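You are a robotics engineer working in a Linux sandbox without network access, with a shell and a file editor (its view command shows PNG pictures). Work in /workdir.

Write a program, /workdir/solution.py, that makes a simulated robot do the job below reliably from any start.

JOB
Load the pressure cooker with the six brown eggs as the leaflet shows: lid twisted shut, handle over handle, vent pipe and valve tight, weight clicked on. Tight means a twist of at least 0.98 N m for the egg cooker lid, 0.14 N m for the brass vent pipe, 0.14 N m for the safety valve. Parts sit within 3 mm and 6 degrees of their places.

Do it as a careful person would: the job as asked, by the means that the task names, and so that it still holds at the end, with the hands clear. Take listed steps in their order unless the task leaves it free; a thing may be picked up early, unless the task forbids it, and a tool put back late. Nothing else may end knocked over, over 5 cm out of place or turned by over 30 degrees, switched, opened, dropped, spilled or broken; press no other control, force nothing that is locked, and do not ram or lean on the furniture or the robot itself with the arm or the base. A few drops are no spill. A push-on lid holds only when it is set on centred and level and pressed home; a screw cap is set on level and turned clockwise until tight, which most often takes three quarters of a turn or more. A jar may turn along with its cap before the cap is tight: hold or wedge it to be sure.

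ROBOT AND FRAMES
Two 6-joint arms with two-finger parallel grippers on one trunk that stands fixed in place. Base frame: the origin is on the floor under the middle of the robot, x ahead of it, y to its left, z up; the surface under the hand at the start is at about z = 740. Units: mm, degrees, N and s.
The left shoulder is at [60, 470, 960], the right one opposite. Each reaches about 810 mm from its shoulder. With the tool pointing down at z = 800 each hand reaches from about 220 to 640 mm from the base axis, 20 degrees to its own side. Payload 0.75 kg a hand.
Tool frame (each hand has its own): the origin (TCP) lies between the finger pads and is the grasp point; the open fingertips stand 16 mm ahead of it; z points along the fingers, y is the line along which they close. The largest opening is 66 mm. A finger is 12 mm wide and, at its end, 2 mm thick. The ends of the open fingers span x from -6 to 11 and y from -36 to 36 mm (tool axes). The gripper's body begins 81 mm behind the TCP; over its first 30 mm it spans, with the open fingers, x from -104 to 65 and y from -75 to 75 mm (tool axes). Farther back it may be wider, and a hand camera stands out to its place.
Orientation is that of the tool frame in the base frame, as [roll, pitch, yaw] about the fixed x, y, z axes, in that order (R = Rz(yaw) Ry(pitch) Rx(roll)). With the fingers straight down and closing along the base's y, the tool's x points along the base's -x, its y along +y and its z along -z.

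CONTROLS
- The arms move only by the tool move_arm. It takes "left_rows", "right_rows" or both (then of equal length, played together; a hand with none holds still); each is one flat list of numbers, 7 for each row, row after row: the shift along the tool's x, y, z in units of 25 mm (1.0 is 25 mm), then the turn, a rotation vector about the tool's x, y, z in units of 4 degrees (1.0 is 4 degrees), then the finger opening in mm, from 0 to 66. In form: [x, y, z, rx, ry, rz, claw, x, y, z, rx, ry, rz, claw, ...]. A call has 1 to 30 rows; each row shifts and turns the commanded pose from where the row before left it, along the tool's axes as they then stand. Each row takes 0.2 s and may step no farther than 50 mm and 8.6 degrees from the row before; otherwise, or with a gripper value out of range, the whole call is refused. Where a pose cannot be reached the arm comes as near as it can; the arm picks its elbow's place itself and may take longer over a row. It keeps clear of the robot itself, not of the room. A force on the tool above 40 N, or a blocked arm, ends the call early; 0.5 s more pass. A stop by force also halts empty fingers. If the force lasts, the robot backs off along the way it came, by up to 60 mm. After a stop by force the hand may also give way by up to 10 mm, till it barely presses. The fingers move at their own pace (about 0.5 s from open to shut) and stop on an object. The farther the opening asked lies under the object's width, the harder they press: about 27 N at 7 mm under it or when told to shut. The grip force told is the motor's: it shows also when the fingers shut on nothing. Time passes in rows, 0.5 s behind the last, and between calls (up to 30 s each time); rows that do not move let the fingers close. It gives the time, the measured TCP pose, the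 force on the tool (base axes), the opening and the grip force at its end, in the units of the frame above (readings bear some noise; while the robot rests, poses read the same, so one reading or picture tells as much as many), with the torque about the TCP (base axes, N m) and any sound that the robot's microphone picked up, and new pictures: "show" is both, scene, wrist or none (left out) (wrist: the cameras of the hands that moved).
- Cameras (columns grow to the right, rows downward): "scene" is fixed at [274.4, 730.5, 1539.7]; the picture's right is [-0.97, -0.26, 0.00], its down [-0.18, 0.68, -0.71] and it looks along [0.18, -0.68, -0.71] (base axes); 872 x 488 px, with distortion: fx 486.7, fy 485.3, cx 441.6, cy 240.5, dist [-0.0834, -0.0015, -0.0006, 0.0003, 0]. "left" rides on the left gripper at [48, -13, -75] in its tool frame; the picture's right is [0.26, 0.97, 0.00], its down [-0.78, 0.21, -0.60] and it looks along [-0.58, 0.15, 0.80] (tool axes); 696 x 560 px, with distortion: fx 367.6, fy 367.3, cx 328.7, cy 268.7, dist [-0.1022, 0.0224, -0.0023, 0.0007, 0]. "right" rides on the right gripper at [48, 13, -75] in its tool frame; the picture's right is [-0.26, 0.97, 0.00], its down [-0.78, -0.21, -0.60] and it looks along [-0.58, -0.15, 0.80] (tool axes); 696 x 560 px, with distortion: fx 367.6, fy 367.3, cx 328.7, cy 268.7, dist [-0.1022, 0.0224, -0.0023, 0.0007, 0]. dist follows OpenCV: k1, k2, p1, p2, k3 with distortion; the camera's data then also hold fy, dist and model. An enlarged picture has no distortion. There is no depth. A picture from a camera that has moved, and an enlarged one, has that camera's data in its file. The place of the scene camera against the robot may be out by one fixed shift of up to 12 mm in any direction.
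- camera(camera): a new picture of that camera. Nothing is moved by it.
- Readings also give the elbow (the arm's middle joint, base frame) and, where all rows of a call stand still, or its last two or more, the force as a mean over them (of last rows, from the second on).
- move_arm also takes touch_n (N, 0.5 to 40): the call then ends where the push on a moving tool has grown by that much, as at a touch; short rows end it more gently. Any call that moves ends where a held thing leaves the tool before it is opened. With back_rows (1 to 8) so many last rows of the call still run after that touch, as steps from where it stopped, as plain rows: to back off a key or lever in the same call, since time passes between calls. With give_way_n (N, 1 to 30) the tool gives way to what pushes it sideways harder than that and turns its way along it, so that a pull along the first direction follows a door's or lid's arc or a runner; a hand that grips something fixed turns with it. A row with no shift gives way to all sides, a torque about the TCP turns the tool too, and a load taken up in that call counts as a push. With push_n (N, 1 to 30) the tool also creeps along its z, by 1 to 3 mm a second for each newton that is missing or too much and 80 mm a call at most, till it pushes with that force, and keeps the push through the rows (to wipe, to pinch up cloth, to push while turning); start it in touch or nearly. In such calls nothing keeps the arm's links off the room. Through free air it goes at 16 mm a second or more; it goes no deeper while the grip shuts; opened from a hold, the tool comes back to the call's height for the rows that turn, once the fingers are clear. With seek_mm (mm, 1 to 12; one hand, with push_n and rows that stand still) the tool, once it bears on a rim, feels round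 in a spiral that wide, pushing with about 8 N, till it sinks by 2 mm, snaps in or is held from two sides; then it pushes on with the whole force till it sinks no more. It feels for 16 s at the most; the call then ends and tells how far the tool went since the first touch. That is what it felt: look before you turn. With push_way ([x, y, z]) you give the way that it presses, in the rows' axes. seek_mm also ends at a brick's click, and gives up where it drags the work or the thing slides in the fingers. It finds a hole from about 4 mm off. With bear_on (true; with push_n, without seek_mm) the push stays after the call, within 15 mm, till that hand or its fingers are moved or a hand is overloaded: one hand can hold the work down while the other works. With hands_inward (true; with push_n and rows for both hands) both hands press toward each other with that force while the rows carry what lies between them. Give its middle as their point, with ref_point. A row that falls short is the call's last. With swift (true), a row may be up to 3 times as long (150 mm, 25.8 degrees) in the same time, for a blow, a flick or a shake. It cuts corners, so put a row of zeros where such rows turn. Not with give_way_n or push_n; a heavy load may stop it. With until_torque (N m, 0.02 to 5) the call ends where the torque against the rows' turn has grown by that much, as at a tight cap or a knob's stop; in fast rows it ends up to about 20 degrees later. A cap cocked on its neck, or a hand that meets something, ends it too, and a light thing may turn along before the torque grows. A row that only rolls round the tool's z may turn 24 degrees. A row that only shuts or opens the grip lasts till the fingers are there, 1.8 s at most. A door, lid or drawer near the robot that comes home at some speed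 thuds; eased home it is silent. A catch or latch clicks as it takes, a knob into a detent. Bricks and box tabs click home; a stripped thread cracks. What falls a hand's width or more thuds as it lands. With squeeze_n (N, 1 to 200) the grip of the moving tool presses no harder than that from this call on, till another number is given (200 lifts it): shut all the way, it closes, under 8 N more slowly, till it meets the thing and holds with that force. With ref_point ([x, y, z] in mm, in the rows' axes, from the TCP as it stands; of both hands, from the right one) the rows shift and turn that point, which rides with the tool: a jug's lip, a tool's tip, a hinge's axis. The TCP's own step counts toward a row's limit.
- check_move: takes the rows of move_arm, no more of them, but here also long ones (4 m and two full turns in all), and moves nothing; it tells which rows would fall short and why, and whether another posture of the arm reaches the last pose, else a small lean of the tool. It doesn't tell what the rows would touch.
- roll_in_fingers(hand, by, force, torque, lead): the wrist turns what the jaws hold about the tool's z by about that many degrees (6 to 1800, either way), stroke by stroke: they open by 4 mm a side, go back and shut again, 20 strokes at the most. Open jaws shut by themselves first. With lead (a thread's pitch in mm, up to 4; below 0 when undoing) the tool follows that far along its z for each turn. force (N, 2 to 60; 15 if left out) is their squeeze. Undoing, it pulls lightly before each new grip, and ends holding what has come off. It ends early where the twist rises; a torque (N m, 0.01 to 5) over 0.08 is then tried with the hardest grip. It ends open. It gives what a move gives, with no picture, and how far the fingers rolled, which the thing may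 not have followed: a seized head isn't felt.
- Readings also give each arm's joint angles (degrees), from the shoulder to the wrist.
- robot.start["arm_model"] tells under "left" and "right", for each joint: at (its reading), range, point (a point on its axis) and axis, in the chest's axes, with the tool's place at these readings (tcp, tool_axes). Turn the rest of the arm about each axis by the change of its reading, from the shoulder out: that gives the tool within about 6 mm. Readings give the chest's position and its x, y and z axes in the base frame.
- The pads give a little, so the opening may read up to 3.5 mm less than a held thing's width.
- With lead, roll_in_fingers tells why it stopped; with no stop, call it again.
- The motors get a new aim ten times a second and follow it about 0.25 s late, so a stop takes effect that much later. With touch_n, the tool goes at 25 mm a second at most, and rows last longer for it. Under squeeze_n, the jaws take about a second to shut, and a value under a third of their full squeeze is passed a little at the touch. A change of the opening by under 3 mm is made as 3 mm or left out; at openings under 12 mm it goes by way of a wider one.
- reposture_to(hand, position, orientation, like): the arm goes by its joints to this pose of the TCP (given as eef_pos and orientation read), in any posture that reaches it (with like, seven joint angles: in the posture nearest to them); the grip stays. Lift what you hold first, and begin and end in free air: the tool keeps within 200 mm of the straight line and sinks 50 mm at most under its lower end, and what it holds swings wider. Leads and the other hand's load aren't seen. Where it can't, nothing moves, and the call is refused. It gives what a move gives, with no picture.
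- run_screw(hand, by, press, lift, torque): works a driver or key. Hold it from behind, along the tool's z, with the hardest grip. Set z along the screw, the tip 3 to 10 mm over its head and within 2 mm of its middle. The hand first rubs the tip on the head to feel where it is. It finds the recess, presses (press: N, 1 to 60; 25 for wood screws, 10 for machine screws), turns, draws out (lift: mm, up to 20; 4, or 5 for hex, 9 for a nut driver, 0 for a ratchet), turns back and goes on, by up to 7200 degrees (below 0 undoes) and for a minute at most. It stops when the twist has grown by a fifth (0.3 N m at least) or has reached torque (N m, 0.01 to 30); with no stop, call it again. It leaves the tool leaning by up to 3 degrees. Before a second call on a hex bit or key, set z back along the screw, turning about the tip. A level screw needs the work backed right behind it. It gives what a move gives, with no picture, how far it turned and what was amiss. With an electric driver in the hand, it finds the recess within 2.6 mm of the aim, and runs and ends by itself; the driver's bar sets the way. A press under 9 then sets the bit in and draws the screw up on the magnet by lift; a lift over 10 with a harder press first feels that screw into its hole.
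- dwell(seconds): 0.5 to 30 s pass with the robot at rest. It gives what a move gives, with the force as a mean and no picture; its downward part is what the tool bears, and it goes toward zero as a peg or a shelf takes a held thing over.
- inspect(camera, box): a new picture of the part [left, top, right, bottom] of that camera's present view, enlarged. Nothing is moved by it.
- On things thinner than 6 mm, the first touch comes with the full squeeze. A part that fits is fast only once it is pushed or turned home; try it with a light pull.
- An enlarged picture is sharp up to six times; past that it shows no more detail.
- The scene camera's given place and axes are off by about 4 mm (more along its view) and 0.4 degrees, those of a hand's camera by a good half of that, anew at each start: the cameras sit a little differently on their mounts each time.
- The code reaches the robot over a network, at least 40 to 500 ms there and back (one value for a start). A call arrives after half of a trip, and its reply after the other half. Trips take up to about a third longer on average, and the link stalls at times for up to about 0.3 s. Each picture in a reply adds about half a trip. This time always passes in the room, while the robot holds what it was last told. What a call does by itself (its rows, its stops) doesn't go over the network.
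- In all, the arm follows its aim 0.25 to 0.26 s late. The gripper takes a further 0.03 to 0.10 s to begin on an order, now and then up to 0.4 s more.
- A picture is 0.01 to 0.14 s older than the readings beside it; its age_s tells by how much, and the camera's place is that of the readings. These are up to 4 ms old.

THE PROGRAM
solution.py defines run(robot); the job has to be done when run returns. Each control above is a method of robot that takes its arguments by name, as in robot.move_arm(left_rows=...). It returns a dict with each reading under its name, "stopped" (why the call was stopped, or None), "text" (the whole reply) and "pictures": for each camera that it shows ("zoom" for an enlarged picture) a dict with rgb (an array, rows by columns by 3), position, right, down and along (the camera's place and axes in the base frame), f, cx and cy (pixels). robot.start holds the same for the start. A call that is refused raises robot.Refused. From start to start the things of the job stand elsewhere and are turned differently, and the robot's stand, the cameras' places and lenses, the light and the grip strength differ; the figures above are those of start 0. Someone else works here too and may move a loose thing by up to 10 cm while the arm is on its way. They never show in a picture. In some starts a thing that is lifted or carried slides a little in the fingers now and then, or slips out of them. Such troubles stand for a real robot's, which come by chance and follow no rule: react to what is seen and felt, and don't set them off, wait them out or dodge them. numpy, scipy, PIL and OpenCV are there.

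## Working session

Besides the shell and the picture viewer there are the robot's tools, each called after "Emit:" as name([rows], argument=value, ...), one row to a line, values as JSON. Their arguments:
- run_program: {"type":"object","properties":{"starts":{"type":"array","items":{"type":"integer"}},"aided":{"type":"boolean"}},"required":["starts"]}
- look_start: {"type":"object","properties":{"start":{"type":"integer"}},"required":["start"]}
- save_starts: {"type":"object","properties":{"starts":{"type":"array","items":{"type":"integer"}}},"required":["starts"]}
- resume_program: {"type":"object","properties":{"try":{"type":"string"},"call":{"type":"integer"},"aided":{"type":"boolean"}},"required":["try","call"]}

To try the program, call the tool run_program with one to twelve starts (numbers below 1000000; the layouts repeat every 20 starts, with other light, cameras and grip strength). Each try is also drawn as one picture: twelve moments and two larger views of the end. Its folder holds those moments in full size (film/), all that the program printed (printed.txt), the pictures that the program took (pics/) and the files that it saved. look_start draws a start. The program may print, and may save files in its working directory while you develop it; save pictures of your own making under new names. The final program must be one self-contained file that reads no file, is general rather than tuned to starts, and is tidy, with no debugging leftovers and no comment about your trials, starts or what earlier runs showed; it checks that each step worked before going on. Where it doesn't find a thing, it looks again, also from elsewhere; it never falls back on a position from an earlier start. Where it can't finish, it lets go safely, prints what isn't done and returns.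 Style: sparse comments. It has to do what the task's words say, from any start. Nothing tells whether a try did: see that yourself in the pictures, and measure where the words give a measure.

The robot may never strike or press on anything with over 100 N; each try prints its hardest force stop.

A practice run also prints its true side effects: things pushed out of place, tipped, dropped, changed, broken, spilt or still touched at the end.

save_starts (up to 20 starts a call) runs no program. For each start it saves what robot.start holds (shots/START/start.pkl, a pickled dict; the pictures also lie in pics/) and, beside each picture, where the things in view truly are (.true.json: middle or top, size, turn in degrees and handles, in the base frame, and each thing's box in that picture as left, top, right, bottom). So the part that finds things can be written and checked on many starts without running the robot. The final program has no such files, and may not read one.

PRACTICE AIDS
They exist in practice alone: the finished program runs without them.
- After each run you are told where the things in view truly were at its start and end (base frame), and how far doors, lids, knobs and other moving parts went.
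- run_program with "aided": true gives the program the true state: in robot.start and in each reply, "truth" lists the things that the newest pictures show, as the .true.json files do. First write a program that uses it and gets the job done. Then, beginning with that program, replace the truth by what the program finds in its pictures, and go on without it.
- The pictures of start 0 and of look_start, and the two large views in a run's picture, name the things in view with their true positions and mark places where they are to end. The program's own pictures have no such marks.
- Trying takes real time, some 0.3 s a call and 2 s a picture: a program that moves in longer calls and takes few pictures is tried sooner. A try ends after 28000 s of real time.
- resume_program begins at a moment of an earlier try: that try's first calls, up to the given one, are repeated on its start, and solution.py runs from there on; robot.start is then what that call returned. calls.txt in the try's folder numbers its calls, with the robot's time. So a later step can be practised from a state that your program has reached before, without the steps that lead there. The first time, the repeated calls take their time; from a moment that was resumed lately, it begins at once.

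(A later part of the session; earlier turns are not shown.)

```bash
cd /workdir; cat src/a_base.py src/b_shapes.py
```

```text
"""Load the pressure cooker: rack, six eggs, lid, vent pipe, safety valve, weight.

The hand cameras fit edge models of the parts. One Kalman filter holds the parts'
poses together with the arms' joint offsets and camera mounts. Units: mm, degrees.
"""
from collections import namedtuple

import cv2
import numpy as np
from scipy.spatial import ConvexHull
from scipy.spatial.transform import Rotation

UP = np.array([0.0, 0.0, 1.0])
BOARD = 752.0


class Trouble(Exception):
    """A step could not be finished."""


class Mishap(Trouble):
    """Something went wrong that another attempt may put right."""


# ---------------------------------------------------------------- geometry

def rot(vector):
    return cv2.Rodrigues(np.radians(np.asarray(vector, float)))[0]


def frame(place=(0, 0, 0), axes=np.eye(3)):
    pose = np.eye(4)
    pose[:3, :3], pose[:3, 3] = axes, place
    return pose


def flat(place, yaw=0.0):
    return frame(place, rot(yaw * UP))


def down(place, yaw, lean=0.0):
    """Tool pointing down with its -x along yaw; lean swings the tip towards yaw."""
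    return frame(place, rot(yaw * UP) @ rot([0, 180 - lean, 0]))


def moved(pose, shift):
    return frame(pose[:3, 3] + shift, pose[:3, :3])


def nudged(pose, twist):
    return frame(pose[:3, 3] + twist[:3], rot(twist[3:]) @ pose[:3, :3])


def turned(pose, centre, vector):
    return frame(centre, rot(vector)) @ moved(pose, -np.asarray(centre))


def between(start, end):
    turn = Rotation.from_matrix(end[:3, :3] @ start[:3, :3].T).as_rotvec(degrees=True)
    return np.r_[end[:3, 3] - start[:3, 3], turn]


def apply(pose, points):
    return np.asarray(points, float) @ pose[:3, :3].T + pose[:3, 3]


def lever(offset):
    """Refers a twist to a point that lies `offset` farther on."""
    matrix = np.eye(6)
    matrix[:3, 3:] = np.radians(np.cross(np.eye(3), offset)).T
    return matrix


def both(axes):
    return np.kron(np.eye(2), axes)


def heading(angle):
    return np.array([np.cos(np.radians(angle)), np.sin(np.radians(angle)), 0.0])


def bearing(vector):
    return np.degrees(np.arctan2(vector[1], vector[0]))


def wrap(angle, period=360):
    return (angle + period / 2) % period - period / 2


def tilt(pose):
    return np.degrees(np.arccos(min(1.0, abs(pose[2, 2]))))


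def span(vector):
    return float(np.hypot(vector[0], vector[1]))


def within_table(place):
    return 260 < place[0] < 740 and abs(place[1]) < 560


inverse = np.linalg.inv
norm = np.linalg.norm


# ---------------------------------------------------------------- shapes

class Solid:
    """Convex piece of a part; `centred` pieces look the same at every yaw."""

    def __init__(self, points, centred=False, drawn=True):
        self.points, self.centred, self.drawn = points, centred, drawn
        hull = ConvexHull(points)
        self.faces = hull.equations
        self.planes = self.faces[np.unique(self.faces.round(3), axis=0, return_index=True)[1]]
        face, corner = np.nonzero(hull.neighbors > np.arange(len(self.faces))[:, None])
        self.sides = face, hull.neighbors[face, corner]
        self.ends = [points[hull.simplices[face, (corner + k) % 3]] for k in (1, 2)]
        self.sharp = (self.faces[face, :3] * self.faces[self.sides[1], :3]).sum(1) < 0.55
        self.middle = (points.min(0) + points.max(0)) / 2
        self.radius = norm(points - self.middle, axis=1).max()

    def edges(self, eye):
        front = self.faces[:, :3] @ eye + self.faces[:, 3] > 0
        one, other = front[self.sides[0]], front[self.sides[1]]
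        shown = ((one != other) | (self.sharp & one)) & self.drawn
        return self.ends[0][shown], self.ends[1][shown]

    def hides(self, eye, points):
        rays = points - eye
        near = norm(np.cross(rays, self.middle - eye), axis=1) < self.radius * norm(rays, axis=1)
        rate = rays[near] @ self.planes[:, :3].T + 1e-12
        cross = -(self.planes[:, :3] @ eye + self.planes[:, 3] + 0.25) / rate
        near[near] = (np.where(rate < 0, cross, 0).max(1, initial=0)
                      < np.where(rate > 0, cross, 1).min(1, initial=1))
        return near

    def distance(self, points):
        return (points @ self.planes[:, :3].T + self.planes[:, 3]).max(1)


class Vessel(Solid):
    """A piece of the pot, whose inside shows through the mouth."""

    def hides(self, eye, points):
        mouth = points + (eye - points) * ((POT_TOP + 0.1 - points[:, 2]) / (eye[2] - points[:, 2]))[:, None]
        return super().hides(eye, points) & ((norm(mouth[:, :2], axis=1) > POT_MOUTH) | (eye[2] < POT_TOP))

    def distance(self, points):
        return np.maximum(super().distance(points), POT_MOUTH - norm(points[:, :2], axis=1))


class Wire:
    """An edge that hides nothing, such as the lip of a hole."""

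    def __init__(self, points, centred=False, closed=True):
        self.centred = centred
        self.ends = (points, np.roll(points, -1, 0)) if closed else (points[:-1], points[1:])

    def edges(self, eye):
        return self.ends


def lathe(profile, sides=40, at=(0, 0, 0)):
    ring = np.array([heading(a) for a in np.arange(sides) * 360 / sides])
    return np.vstack([r * ring + z * UP + at for r, z in profile])


def bar(x0, x1, half_width, z0, z1, fillet=3.5):
    middle = np.array([x0 + x1, 0, z0 + z1]) / 2
    half = np.array([(x1 - x0) / 2, half_width, (z1 - z0) / 2]) - fillet
    octant = np.array([heading(a) * np.cos(b) + UP * np.sin(b)
                       for a in (0, 30, 60, 90) for b in np.radians([0, 30, 60])] + [UP])
    return np.vstack([middle + np.array([x, y, z]) * (half + fillet * octant)
                      for x in (1, -1) for y in (1, -1) for z in (1, -1)])


POT_TOP, POT_MOUTH = 100.0, 93.0
PLATE, HOLE_RING, KNOB_TOP = 18.0, 58.0, 90.0
LID_SEAT, BOSS_TOP, VALVE_BOSS = 90.0, 37.0, np.array([-58.5, 0, 0])
EGG_RISE = np.linspace(-1.45, 1.45, 21)

# Origins lie on each part's axis: at the foot, but at the egg's middle and under
# the collars of pipe and valve. Handles point along x.
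POT = [Vessel(lathe([(101.7, POT_TOP), (101.7, 97)], 96), True),
       Wire(lathe([(POT_MOUTH, POT_TOP + 0.3)], 96), True),
       Vessel(lathe([(94.5, 98), (94.5, 5), (93, 1.5), (90, 0)], 96), True),
       Solid(bar(95, 225, 14, 67, 83)), Solid(bar(-125.5, -93, 28, 77.5, 87))]
RACK = [Solid(lathe([(88, PLATE), (88, PLATE - 2)], 96), True),
        Solid(lathe([(8.7, KNOB_TOP), (10.2, 89.3), (10.8, 87.7), (10.8, 73)]), True),
        Solid(lathe([(4, PLATE), (4, 73)], 12), True, drawn=False),
        *[Wire(lathe([(16.7, PLATE + 0.1)], at=HOLE_RING * heading(a))) for a in range(0, 360, 60)]]
LID = [Solid(lathe([(108, 0), (108, 11.4), (90, 19.5), (60, 27), (30, 30)], 96), True),
       Solid(lathe([(11, 28), (11, BOSS_TOP)]), True), Wire(lathe([(5.1, BOSS_TOP + 0.1)]), True),
       Solid(lathe([(12, 24), (12, BOSS_TOP)], at=VALVE_BOSS)),
       Wire(lathe([(5.9, BOSS_TOP + 0.1)], at=VALVE_BOSS)),
       Solid(bar(49, 129, 13.3, 30, 53)), Solid(bar(108, 225, 14, 14, 36))]
EGG = [Solid(lathe(zip(21.5 * np.cos(EGG_RISE) * (1 - 0.07 * np.sin(EGG_RISE)), 28 * np.sin(EGG_RISE)), 32), True)]
PIPE = [Solid(lathe([(12, 0), (12, 12)]), True), Solid(lathe([(3.8, 12), (3.8, 32.5), (2.5, 34)], 24), True)]
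VALVE = [Solid(lathe([(13.8, 0), (13.8, 14)], 6)), Solid(lathe([(4, 14), (4, 16)], 24), True)]
WEIGHT = [Solid(lathe([(13.8, 0), (13.8, 28), (12.5, 33), (9, 36)]), True)]

# One finger, with y counted outwards from the opening: its outline as the hand's
# camera sees it, and the pieces that block the view.
FINGER_EDGES = np.array([[(13.3, 13.1, -8.9), (8.2, 2.5, 16.2)], [(6.9, 0.2, 17.5), (-0.8, 0, 17.1)],
                         [(-2.6, 0.25, 14.6), (-19.2, 4.75, -32.5)]])
FINGER_BULK = [np.array([(7.9, 0, 17.6), (7.9, 1.9, 17.6), (-1.7, 0, 17.1), (-32, 8, -68), (-30, 80, -68),
                         (19, 6, -45), (14.5, 16, -15)]),
               np.array([(x, y, z) for x, z in ((14, -22), (18, -28), (19, -40), (-20, -55), (0, -22))
                         for y in (7, 42)], float)]


def on_finger(points, side, gap):
    return (points + [0, gap / 2, 0]) * [1, side, 1]


def hand_points(gap):
    """Points that outline the gripper, for keeping it clear of things."""
    finger = np.array([(x, y, 17.6 - back) for back in range(0, 96, 6)
                       for x in np.linspace(max(-1.7 - 0.35 * back, -27), min(7.9 + 0.24 * back, 24), 3)
                       for y in (0.1 * back, min(2 + 0.42 * back, 7 + 0.3 * back, 30))])
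    rail = [(x, y, -81) for x in (-25, 25) for y in range(-75, 76, 25)]
    cameras = [(x, y, -78) for x in (-104, -78, -52, 45, 65) for y in (-28, 0, 28)]
    return np.vstack([on_finger(finger, 1, gap), on_finger(finger, -1, gap), rail, cameras])


def outline(shape, eye, spacing):
    """The edges seen from `eye`: points, tangents, which of them are centred, and the angle between them."""
    ends = [piece.edges(eye) for piece in shape]
    owner = np.concatenate([np.full(len(a), k) for k, (a, _) in enumerate(ends)])
    start, end = (np.vstack(e) for e in zip(*ends))
    along, rays = end - start, (start + end) / 2 - eye
    lengths = norm(np.cross(along, rays), axis=1) / (rays ** 2).sum(1) + 1e-12
    total = np.r_[0, np.cumsum(lengths)]
    spacing = min(spacing, total[-1] / 70)
    marks = np.arange(0, total[-1], spacing)
    edge = np.minimum(np.searchsorted(total, marks, 'right') - 1, len(lengths) - 1)
    points = start[edge] + along[edge] * ((marks - total[edge]) / lengths[edge])[:, None]
    shown = np.ones(len(points), bool)
    for k, piece in enumerate(shape):
        if isinstance(piece, Solid):
            shown &= ~piece.hides(eye, points) | (owner[edge] == k)
    edge = edge[shown]
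    centred = np.array([piece.centred for piece in shape])[owner[edge]]
    return points[shown], along[edge] / norm(along[edge], axis=1)[:, None], centred, spacing
```

```bash
cd /workdir; cat src/e_arm.py
```

```text
# ---------------------------------------------------------------- arms

class Arm:
    """Moves the true tool pose: allows for joint offsets, sag and the joints' dead band."""

    JOINTS = [0, 1, 3, 4, 5, 6]
    BAND = np.array([0.27, 0.7, 0.5, 0.17, 0.1, 0.34])
    FLEX = np.array([1.0] * 3 + [0.2] * 3)
    NOISE = np.array([0.55] * 3 + [0.12] * 3)

    def __init__(self, robot, side, world):
        self.robot, self.side, self.world = robot, side, world
        start, model = robot.start, robot.start['arm_model'][side]
        chest = frame(start['chest position'], np.array(start['chest axes']).T)
        self.zero, self.limits, points, axes = (np.array(model[key], float)[self.JOINTS]
                                                for key in ('at', 'range', 'point', 'axis'))
        self.points = apply(chest, points)
        self.axes = axes @ chest[:3, :3].T / norm(axes, axis=1)[:, None]
        self.tool = chest @ frame(model['tcp'], Rotation.from_matrix(np.array(model['tool_axes']).T).as_matrix())
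        self.shoulder = self.points[1]
        self.hand = np.sign(self.shoulder[1])
        self.offset = world.add([1.2, 1.2, 1.2, 2.5, 1.5, 2.0])
        self.flex = world.add(self.FLEX)
        self.seat = world.add([2.2] * 3 + [0.3] * 3)
        self.reading, self.load = self.tool, None
        self.read(start)
        camera = start['pictures'][side]
        view = Rotation.from_matrix(np.array([camera['right'], camera['down'], camera['along']]).T).as_matrix()
        self.mount = inverse(self.reading) @ frame(camera['position'], view)
        self.jaws = Thing(world, 'fingers', [])
        self.jaws.put(np.eye(4), 0, 0, 0, 0, self)
        self.jaws.shown, self.opening = False, 66.0
        self.drift = np.r_[0, -0.5, 0, -0.5, 0, 0, self.BAND]
        self.drift_cover = np.diag(np.r_[np.full(6, 0.4), 0.25 * self.BAND] ** 2)
        self.command, self.slack, self.synced = self.reading, np.zeros(6), True

    def forward(self, q):
        """Tool pose and Jacobian."""
        chain, axes, points = np.eye(4), np.empty((6, 3)), np.empty((6, 3))
        for j in range(6):
            axes[j], points[j] = chain[:3, :3] @ self.axes[j], apply(chain, self.points[j])
            turn = rot(self.axes[j] * (q[j] - self.zero[j]))
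            chain = chain @ frame(self.points[j] - turn @ self.points[j], turn)
        pose = chain @ self.tool
        return pose, np.vstack([np.radians(np.cross(axes, pose[:3, 3] - points)).T, axes.T])

    def solve(self, pose, q):
        for _ in range(30):
            reached, jacobian = self.forward(q)
            error = between(reached, pose)
            if np.abs(error).max() < 0.02:
                return q
            step = np.linalg.solve(jacobian.T @ jacobian + 1e-4 * np.eye(6), jacobian.T @ error)
            q = q + step * min(1, 25 / np.abs(step).max())
        return None

    def posture(self, pose, margin=0.0):
        """Joint readings that put the true tool at `pose` with the elbow up, or None."""
        wrist = apply(pose, [0, 0, -200]) - self.shoulder
        if not 200 < norm(wrist) < 600 - margin:
            return None
        pose = nudged(pose, -self.world.state[self.flex])
        outward = bearing(wrist)
        seed = np.array([-self.hand * outward, 20, 90, 0, 70, self.hand * wrap(bearing(-pose[:3, 0]) - outward)])
        q = self.solve(pose, seed)
        if q is None:
            return None
        q = wrap(q - self.world.state[self.offset])
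        inside = np.all((q > self.limits[:, 0] + 3) & (q < self.limits[:, 1] - 3))
        return q if inside and q[2] > 15 and q[4] > 15 and abs(q[3]) < 80 else None

    def read(self, reply):
        key = self.side + '_'
        axes = Rotation.from_euler('xyz', reply[key + 'orientation'], degrees=True).as_matrix()
        before, self.reading = self.reading, frame(reply[key + 'eef_pos'], axes)
        way = between(before, self.reading)
        self.world.reset(self.flex, self.FLEX, np.exp(-(norm(way[:3]) + 2 * norm(way[3:])) / 400))
        joints = np.array(reply[key + 'joint angles'], float)[self.JOINTS]
        refined = self.solve(self.reading, joints)
        self.q = joints if refined is None or np.abs(refined - joints).max() > 1 else refined
        self.gap, self.force = reply[key + 'finger_gap'], np.array(reply[key + 'force'])
        self.moment, self.reply = np.array(reply[key + 'moment']), reply

    def linked(self):
        """True tool pose, and how it depends on the filter's state."""
        state = self.world.state
        pose, jacobian = self.forward(self.q + state[self.offset])
        link = np.zeros((6, len(state)))
        link[:, self.offset], link[:, self.flex] = jacobian, np.eye(6)
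        return nudged(pose, state[self.flex]), link

    @property
    def pose(self):
        return self.linked()[0]

    @property
    def place(self):
        return self.pose[:3, 3]

    def camera_seat(self):
        return nudged(self.mount, self.world.state[self.seat])

    @property
    def camera(self):
        return self.pose @ self.camera_seat()

    def picture(self):
        """A new picture with the fingers masked. They also show how the camera sits."""
        picture = Picture(self.robot.camera(camera=self.side)['pictures'][self.side])
        if self.gap > 50 and not self.load:
            self.jaws.shape = [Wire(on_finger(edge, side, self.gap), closed=False)
                               for edge in FINGER_EDGES for side in (1, -1)]
            self.world.track(self, self.jaws, picture, 0.8)
        for piece in FINGER_BULK:
            for side in (1, -1):
                picture.block(apply(inverse(self.camera_seat()), on_finger(piece, side, self.gap)))
        return picture

    def learn(self, command, travel):
        """Updates sag and dead band from how far the joints stopped short of their command."""
        back = inverse(self.forward(self.q)[1])
        field = np.minimum(travel / 120 + 0.03, 3) * np.array([1.3] * 3 + [0.2] * 3) ** 2
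        self.drift_cover[:6, :6] += back * field @ back.T
        link = np.hstack([np.eye(6), np.diag(self.slack)])
        noise = back * self.NOISE ** 2 @ back.T + np.diag((self.BAND * (np.abs(self.slack) < 1)) ** 2)
        gain = self.drift_cover @ link.T @ inverse(link @ self.drift_cover @ link.T + noise)
        self.drift += gain @ (command - self.q - link @ self.drift)
        self.drift_cover -= gain @ link @ self.drift_cover

    def loosen(self, degrees):
        self.drift_cover[:6, :6] += np.diag((degrees * np.array([0.2, 1, 1, 0.7, 0.7, 0.2])) ** 2)

    def aim(self, q):
        return q + self.drift[:6] + self.drift[6:] * self.slack

    def resync(self):
        """The robot has set its own aim: the next free move tells where that lies."""
        self.command, self.slack, self.synced = self.reading, np.zeros(6), False

    def send(self, poses, **options):
        """Plays commanded poses. True if the call ran through."""
        for first in range(0, len(poses), 30):
            rows, last = [], self.command
            for pose in poses[first:first + 30]:
                step = both(last[:3, :3].T) @ between(last, pose)
                rows += [*(step[:3] / 25), *(step[3:] / 4), self.opening]
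                last = pose
            reply = self.robot.move_arm(**{self.side + '_rows': [float(v) for v in rows]}, **options)
            self.command = last
            self.read(reply)
            stopped = reply['stopped'] or 'out of reach' in reply['text']
            if stopped:
                self.resync()
            if self.load and self.gap < self.held_gap - 5:
                raise Mishap(f'the {self.load.name} slipped out')
            if stopped:
                return False
        return True

    def follow(self, path, firm=np.inf, **options):
        """Takes the joints along `path`. False if something holds the hand back by over `firm` mm."""
        poses, last, start = [self.command], self.q, self.reading
        for q in path:
            self.slack = np.clip(self.slack + (q - last) / 0.12, -1, 1)
            pose, last = self.forward(self.aim(q))[0], q
            step = between(poses[-1], pose)
            parts = int(max(norm(step[:3]) / 48, norm(step[3:]) / 8.3)) + 1
            poses += [nudged(poses[-1], step * k / parts) for k in range(1, parts)] + [pose]
        through = self.send(poses[1:], **options)
        if not through and firm == np.inf:
            raise Mishap(f'the {self.side} arm was stopped on its way')
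        end = self.forward(last)[0]
        way, self.lag = between(start, end), between(self.reading, end)
        free = through and self.lag[:3] @ way[:3] <= firm * (norm(way[:3]) + 1e-6)
        if free and self.synced:
            self.learn(self.aim(last), norm(way[:3]) + 2 * norm(way[3:]))
        elif free and firm == np.inf:
            self.command, self.synced = self.forward(self.aim(self.q))[0], True
            self.loosen(0.2)
        return free

    def go(self, pose, speed=40.0, **options):
        """Moves the true tool in a straight line to `pose`, `speed` mm a row at most."""
        goal = self.posture(pose)
        if goal is None:
            raise Mishap(f'the {self.side} hand cannot reach {pose[:3, 3].round()}')
        start, end = self.forward(self.q)[0], self.forward(goal)[0]
        via = [self.forward(self.q + (goal - self.q) * t)[0] for t in np.linspace(0, 1, 5)]
        turn = sum(norm(between(a, b)[3:]) for a, b in zip(via, via[1:]))
        count = int(1.25 * max(norm(end[:3, 3] - start[:3, 3]) / speed, turn / min(7.5, speed / 3))) + 1
        path = []
        for t in np.arange(1, count + 1) / count:
            t -= 0.04 * np.sin(2 * np.pi * t)
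            q = self.q + (goal - self.q) * t
            on_line = self.solve(frame(start[:3, 3] * (1 - t) + end[:3, 3] * t, self.forward(q)[0][:3, :3]), q)
            path.append(q if on_line is None else on_line)
        return self.follow(path, **options)

    def near(self, pose):
        """`pose`, drawn towards the shoulder as far as it takes to reach it."""
        for _ in range(20):
            if self.posture(pose, 4) is not None:
                break
            pose = moved(pose, 8 * heading(bearing(self.shoulder - pose[:3, 3])))
        return pose

    def rise(self, height, speed=20.0):
        if height > 0:
            self.go(self.near(moved(self.pose, height * UP)), speed)

    def settle(self, pose, within=1.0, speed=25.0):
        for _ in range(4):
            error = between(self.pose, pose)
            if norm(error[:3]) < within and norm(error[3:]) < within / 2:
                break
            self.go(pose, speed)

    def lower(self, pose, beyond=0.0, step=8.0, firm=2.5):
        """Comes straight down to `pose`, or `beyond` it, in short steps. False where it meets something."""
        height = self.place[2] - pose[2, 3]
        for up in np.linspace(height, -beyond, int(max(height + beyond, 0) / step) + 2)[1:]:
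            if not self.go(moved(pose, up * UP), 5, firm=firm):
                return False
        return True

    def fingers(self, opening, rows=1, **options):
        self.opening = float(opening)
        self.send([self.command] * rows, **options)

    def shut(self, squeeze):
        self.fingers(0, squeeze_n=squeeze)
        for _ in range(4):
            before = self.gap
            self.fingers(0, 2)
            if abs(self.gap - before) < 0.4:
                break
```

```bash
cd /workdir; cat src/c_picture.py src/d_world.py
```

```text
# ---------------------------------------------------------------- pictures

class Picture:
    """An undistorted hand-camera picture with its edges. Points are in camera axes."""

    PAD, BINS = 50, 12

    def __init__(self, data):
        height, width = data['rgb'].shape[:2]
        lens = np.array([[data['f'], 0, data['cx']], [0, data.get('fy', data['f']), data['cy']], [0, 0, 1]])
        self.focal, self.centre = data['f'], lens[:2, 2] + self.PAD
        self.size = np.array([width, height]) + 2 * self.PAD
        ideal = np.array([[self.focal, 0, self.centre[0]], [0, self.focal, self.centre[1]], [0, 0, 1]])
        u, v = cv2.initUndistortRectifyMap(lens, np.array(data.get('dist', np.zeros(5)), float), None,
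                                           ideal, tuple(self.size), cv2.CV_32FC1)
        self.rgb = cv2.remap(np.ascontiguousarray(data['rgb'], np.uint8), u, v, cv2.INTER_CUBIC,
                             borderMode=cv2.BORDER_REPLICATE)
        self.open = (u > 3) & (v > 3) & (u < width - 4) & (v < height - 4)
        self.open[[0, -1]] = self.open[:, [0, -1]] = False

        smooth = cv2.GaussianBlur(self.rgb.astype(np.float32), (0, 0), 0.8)
        self.tone = 100 * np.log(smooth + 0.3 * smooth[self.open].mean())
        soft = cv2.GaussianBlur(self.tone, (0, 0), 0.7)
        dx, dy = cv2.Sobel(soft, -1, 1, 0) / 8, cv2.Sobel(soft, -1, 0, 1) / 8
        xx, yy, xy = (dx * dx).sum(2), (dy * dy).sum(2), (dx * dy).sum(2)
        strength = np.sqrt((xx + yy + np.hypot(xx - yy, 2 * xy)) / 2)
        angle = np.arctan2(2 * xy, xx - yy) / 2
        self.faint = max(1.3, 2.2 * np.percentile(strength[self.open], 35))
        slopes = [(40 * strength * part(angle)).astype(np.int16) for part in (np.cos, np.sin)]
        edges = cv2.Canny(*slopes, 40 * self.faint, 70 * self.faint, L2gradient=True) > 0
        self.apart = np.array([
            cv2.distanceTransform(np.uint8(~edges | (np.abs(wrap(np.degrees(angle) - k * 180 / self.BINS, 180)) > 17)),
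                                  cv2.DIST_L2, 3) for k in range(self.BINS)])

    def block(self, points):
        blocked = cv2.fillConvexPoly(np.zeros(self.open.shape, np.uint8),
                                     cv2.convexHull(self.pixels(points).astype(np.int32)), 1)
        self.open &= cv2.dilate(blocked, np.ones((9, 9), np.uint8)) == 0

    def pixels(self, points):
        return np.clip(points[..., :2] / np.maximum(points[..., 2:], 1) * self.focal + self.centre, -4000, 4000)

    def cells(self, pixels):
        column, row = np.moveaxis(np.clip(np.rint(pixels).astype(int), 0, self.size - 1), -1, 0)
        return row, column

    def shows(self, points):
        return self.open[self.cells(self.pixels(points))] & (points[..., 2] > 15)

    def normals(self, points, tangents):
        along = self.pixels(points + 0.1 * tangents) - self.pixels(points)
        return along[:, ::-1] * [1, -1] / (norm(along, axis=1)[:, None] + 1e-9)

    def closeness(self, points, normals, reach):
        """1 on an edge that runs the same way, 0 from `reach` pixels off, nan where unseen."""
        bins = np.rint(np.arctan2(normals[:, 1], normals[:, 0]) / np.pi * self.BINS).astype(int) % self.BINS
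        cells = self.cells(self.pixels(points))
        return np.where(self.open[cells], np.maximum(0, 1 - self.apart[(bins, *cells)] / reach), np.nan)

    def offsets(self, points, normals, reach):
        """Distance along each normal to the likeliest edge, nan where there is none."""
        steps = np.arange(-reach - 1, reach + 1.1, 0.5)
        line = self.pixels(points)[:, None] + normals[:, None] * steps[:, None]
        aside = normals[:, None, ::-1] * [1, -1]
        profile = sum(cv2.remap(self.tone, (line + k * aside).astype(np.float32), None, cv2.INTER_LINEAR)
                      for k in (-1.5, 0, 1.5)) / 3
        slope = norm(profile[:, 2:] - profile[:, :-2], axis=2)
        before, here, after, steps = slope[:, :-2], slope[:, 1:-1], slope[:, 2:], steps[2:-2]
        merit = ((here >= before) & (here > after) & (here > self.faint)) * np.minimum(here, 6 * self.faint)
        merit = merit * np.exp(-(steps / reach) ** 2)
        best = np.arange(len(points)), merit.argmax(1)
        bend = np.minimum(before[best] - 2 * here[best] + after[best], -1e-6)
        return np.where(merit[best] > 0, steps[best[1]] + (before[best] - after[best]) / bend / 4, np.nan)

    def colour(self, points):
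        points = points[self.shows(points)]
        return np.median(self.rgb[self.cells(self.pixels(points))], axis=0) if len(points) else None




# ---------------------------------------------------------------- the estimate

Fit = namedtuple('Fit', 'share surprise count whole state cover')


class Thing:
    """A part with its estimated pose: in the base frame, or in the hand that holds it."""

    def __init__(self, world, name, shape, rest=0.0, period=0, looks=None):
        self.world, self.name, self.shape, self.rest = world, name, shape, rest
        self.period, self.looks = period, looks
        self.slot = world.add(np.ones(6))
        self.base, self.holder, self.shown = None, None, True
        self.solids = [piece for piece in shape if isinstance(piece, Solid)]
        self.radius = self.solids[0].radius if self.solids else 60.0
        world.things.append(self)

    def put(self, pose, shift, turn, rise=0.4, lean=0.2, holder=None):
        self.base, self.holder = pose, holder
        self.world.reset(self.slot, [shift, shift, rise, lean, lean, turn])

    @property
    def local(self):
        return nudged(self.base, self.world.state[self.slot])

    @property
    def pose(self):
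        return self.holder.pose @ self.local if self.holder else self.local

    @property
    def place(self):
        return self.pose[:3, 3]

    @property
    def yaw(self):
        return bearing(self.pose[:3, 0])

    def linked(self):
        """The pose, and how it depends on the filter's state."""
        link = np.zeros((6, len(self.world.state)))
        link[:, self.slot] = np.eye(6)
        if not self.holder:
            return self.local, link
        hand, hand_link = self.holder.linked()
        pose = hand @ self.local
        return pose, both(hand[:3, :3]) @ link + lever(pose[:3, 3] - hand[:3, 3]) @ hand_link

    def heights(self):
        heights = apply(self.pose, np.vstack([solid.points for solid in self.solids]))[:, 2]
        return heights.min(), heights.max()

    def distance(self, points):
        points = apply(inverse(self.pose), points)
        return np.min([solid.distance(points) for solid in self.solids], axis=0)


class World:
    """Kalman filter over the arms' errors and the things' poses, fed by edge fits."""

    SPACING = 7

    def __init__(self):
        self.state, self.cover, self.things = np.zeros(0), np.zeros((0, 0)), []
        self.scatter = self.add(np.ones(6))

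    def add(self, deviations):
        slot = slice(len(self.state), len(self.state) + 6)
        self.state, self.cover = np.pad(self.state, (0, 6)), np.pad(self.cover, (0, 6))
        self.reset(slot, deviations)
        return slot

    def reset(self, slot, deviations, keep=0.0):
        self.state[slot] *= keep
        self.cover[slot] *= keep
        self.cover[:, slot] *= keep
        self.loosen(slot, np.sqrt(1 - keep ** 2) * np.array(deviations, float))

    def loosen(self, slot, deviations):
        self.cover[slot, slot] += np.diag(np.array(deviations, float) ** 2)

    def present(self):
        return [thing for thing in self.things if thing.base is not None and thing.shown]

    def relative(self, arm, thing):
        """Pose of the thing in the camera, and how its twist depends on the state."""
        (hand, hand_link), (pose, link), seat = arm.linked(), thing.linked(), arm.camera_seat()
        link = both(hand[:3, :3].T) @ (link - lever(pose[:3, 3] - hand[:3, 3]) @ hand_link)
        in_hand = inverse(hand) @ pose
        link[:, arm.seat] = -lever(in_hand[:3, 3] - seat[:3, 3])
        link = both(seat[:3, :3].T) @ link
        link[:, self.scatter] = np.eye(6)
        return nudged(inverse(seat) @ in_hand, self.state[self.scatter]), link

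    def edges(self, arm, thing, picture):
        """The thing's edge points in its own axes: tangents, which of them show, which tell its yaw, weight."""
        eye, pose = arm.camera[:3, 3], thing.pose
        points, tangents, centred, spacing = outline(thing.shape, apply(inverse(pose), eye), self.SPACING / picture.focal)
        shown = np.ones(len(points), bool)
        for other in self.present():
            if other is not thing:
                back = inverse(other.pose)
                there, eye_there = apply(back @ pose, points), apply(back, eye)
                for solid in other.solids:
                    shown &= ~solid.hides(eye_there, there)
        return points, tangents, shown, ~centred, spacing * picture.focal / self.SPACING

    def fit(self, arm, thing, picture, guess=None):
        """Fits the thing's edges, starting from the pose `guess`. The estimate stays as it is."""
        self.reset(self.scatter, np.zeros(6))
        ray = self.relative(arm, thing)[0][:3, 3]
        self.loosen(self.scatter, [0.15 + norm(ray) / 1500] * 3 + [0.25] * 3)
        self.cover[:3, :3] += np.outer(ray, ray) * (0.002 + 0.3 * norm(ray) / picture.focal / thing.radius) ** 2
        prior, result = self.state.copy(), Fit(0.0, 0.0, 0, 0.0, None, None)
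        if guess is not None:
            self.state[thing.slot] = between(thing.base, inverse(thing.holder.pose) @ guess if thing.holder else guess)
        for step, reach in enumerate((6, 4, 3, 2, 2)):
            pose, link = self.relative(arm, thing)
            if step % 2 == 0:
                points, tangents, free, telling, weight = self.edges(arm, thing, picture)
            seen = apply(pose, points)
            shown = free & picture.shows(seen)
            if shown.sum() < 20:
                break
            seen = seen[shown]
            normals = picture.normals(seen, tangents[shown] @ pose[:3, :3].T)
            offsets = picture.offsets(seen, normals, reach)
            weights = weight * np.nan_to_num(1 / (1 + (offsets / (0.4 + reach / 4)) ** 2) ** 2)
            slope = np.c_[normals, -(normals * seen[:, :2]).sum(1) / seen[:, 2]] * picture.focal / seen[:, 2:]
            slope = np.c_[slope, np.radians(np.cross(seen - pose[:3, 3], slope))]
            information = slope.T * weights @ slope
            pull = slope.T @ (weights * np.nan_to_num(offsets)) + information @ link @ (self.state - prior)
            spread = link @ self.cover @ link.T
            blend = inverse(np.eye(6) + information @ spread)
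            gain = self.cover @ link.T @ blend
            self.state = prior + gain @ pull
        else:
            match = (np.abs(offsets) < 1.3) & (picture.closeness(seen, normals, 2.5) > 0)
            self.last = seen, match
            share, whole = match.sum() / (len(match) + 6), shown.mean()
            if thing.period:
                whole = min(whole, shown[telling].mean())
                share = min(share, (match[telling[shown]].sum() + 8) / (telling[shown].sum() + 8) + 0.1)
            if thing.looks and not thing.looks(picture, pose):
                share = 0.0
            result = Fit(share, blend @ pull @ spread @ blend @ pull, len(match), whole, self.state,
                         self.cover - gain @ information @ link @ self.cover)
        self.state = prior
        return result

    def guesses(self, arm, thing, picture, around, reach, turn, count):
        """Poses near `around` where the thing's outline lies best on the picture's edges."""
        view = inverse(arm.camera)

        def rate(pose, shifts, turns, any_yaw):
            points, tangents, keep, _ = outline(thing.shape, inverse(view @ pose)[:3, 3], 10 / picture.focal)
            if any_yaw and thing.radius > 50:
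                keep |= keep.sum() < 25
                points, tangents = points[keep][::1 + keep.sum() // 120], tangents[keep][::1 + keep.sum() // 120]
            rates = []
            for angle in turns:
                seen_pose = view @ pose @ flat([0, 0, 0], angle)
                seen = apply(seen_pose, points)
                near = picture.closeness(seen + (shifts @ view[:3, :3].T)[:, None],
                                         picture.normals(seen, tangents @ seen_pose[:3, :3].T), 4.5)
                rates.append(np.nansum(near, 1) / (0.8 * np.isfinite(near).sum(1) + 0.2 * len(points) + 3))
            return np.array(rates)

        def grid(half, step):
            line = np.arange(-(half // step), half // step + 1) * step
            return np.stack([*np.meshgrid(line, line), np.zeros((len(line),) * 2)], -1).reshape(-1, 3)

        found, tile = [], min(reach, 45)
        for block in grid(reach + tile - 1, 2 * tile):
            pose = moved(around, block)
            seen = apply(view, pose[:3, 3])
            if reach > tile and not (within_table(pose[:3, 3]) and span(seen) < 1.4 * seen[2] and norm(seen) < 650):
                continue
            shifts = grid(tile, min(tile, 2.5 * norm(seen) / picture.focal))
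            rates = rate(pose, shifts, [0], turn > 4)[0]
            for _ in range(min(count, 6)):
                best = shifts[rates.argmax()]
                found.append((rates.max(), moved(pose, best)))
                rates[norm(shifts - best, axis=1) < 8] = 0
        found = sorted(found, key=lambda item: -item[0])[:2 * count]
        if thing.period and turn > 1:
            turn, fine = min(turn, thing.period / 2), np.arange(-10, 10.1, 1.25)
            fine, shifts = fine[np.abs(fine) <= turn], grid(2, 2)
            for k, (_, pose) in enumerate(found):
                options = []
                for angle in np.arange(-((turn + 9) // 20), (turn + 9) // 20 + 1) * 20:
                    rates = rate(pose @ flat([0, 0, 0], angle), shifts, fine, False)
                    i, j = np.unravel_index(rates.argmax(), rates.shape)
                    options.append((rates.max(), moved(pose, shifts[j]) @ flat([0, 0, 0], angle + fine[i])))
                found[k] = max(options, key=lambda item: item[0])
        return [pose for merit, pose in sorted(found, key=lambda item: -item[0])[:count] if merit > 0.15]

    def accept(self, fit):
        self.state, self.cover = fit.state, (fit.cover + fit.cover.T) / 2

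    def track(self, arm, thing, picture, least=0.5):
        """Refines a thing that is about where it should be. Returns whether it was seen, None if hidden."""
        self.reset(self.scatter, np.zeros(6))
        pose, link = self.relative(arm, thing)
        if not (pose[2, 3] > 0 and norm(pose[:3, 3]) < 350 + 3 * thing.radius):
            return None
        points, _, free, _, _ = self.edges(arm, thing, picture)
        if (free & picture.shows(apply(pose, points))).sum() < 24:
            return None
        doubt = np.sqrt(np.diag(link @ self.cover @ link.T))
        shift, turn, starts = doubt[:3].max(), doubt[3:].max(), [None]
        blur = shift * picture.focal / norm(pose[:3, 3])
        if blur > 1.5 or thing.period and turn > 0.7:
            for rise in (-2, -1, 0, 1, 2) if thing.holder and blur > 4 else (0,):
                starts += self.guesses(arm, thing, picture, moved(thing.pose, rise * shift * UP),
                                       min(45, 3 * shift + 2), 3 * turn, 1 if rise else 2)
        fit = max((self.fit(arm, thing, picture, start) for start in starts),
                  key=lambda fit: fit.share - fit.surprise / 150)
        seen = fit.share >= least and fit.surprise < 30
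        self.report('track', arm, thing, picture, fit, seen)
        if seen:
            self.accept(fit)
        return seen

    def search(self, arm, things, picture, around, reach, least=0.6):
        """Looks for things of one kind that stand on the board near `around`. Returns those found."""
        things, found = list(things), []
        around = flat([*around[:2], BOARD + things[0].rest])
        for pose in self.guesses(arm, things[0], picture, around, reach, 180, 2 + 3 * len(things)):
            thing = things[len(found)]
            if any(span(other.place - pose[:3, 3]) < 0.75 * (other.radius + thing.radius)
                   for other in self.present() if other not in things[len(found):] and not other.holder):
                continue
            before = thing.base, thing.holder, self.state.copy(), self.cover.copy()
            thing.put(pose, 50, 20)
            fit = self.fit(arm, thing, picture)
            seen = fit.share >= least and fit.surprise < 30 and fit.whole > 0.5
            self.report('search', arm, thing, picture, fit, seen)
            if seen:
                self.accept(fit)
                found.append(thing)
                if len(found) == len(things):
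                    break
            else:
                thing.base, thing.holder, self.state, self.cover = before
        return found

    def report(self, *details):
        pass
```

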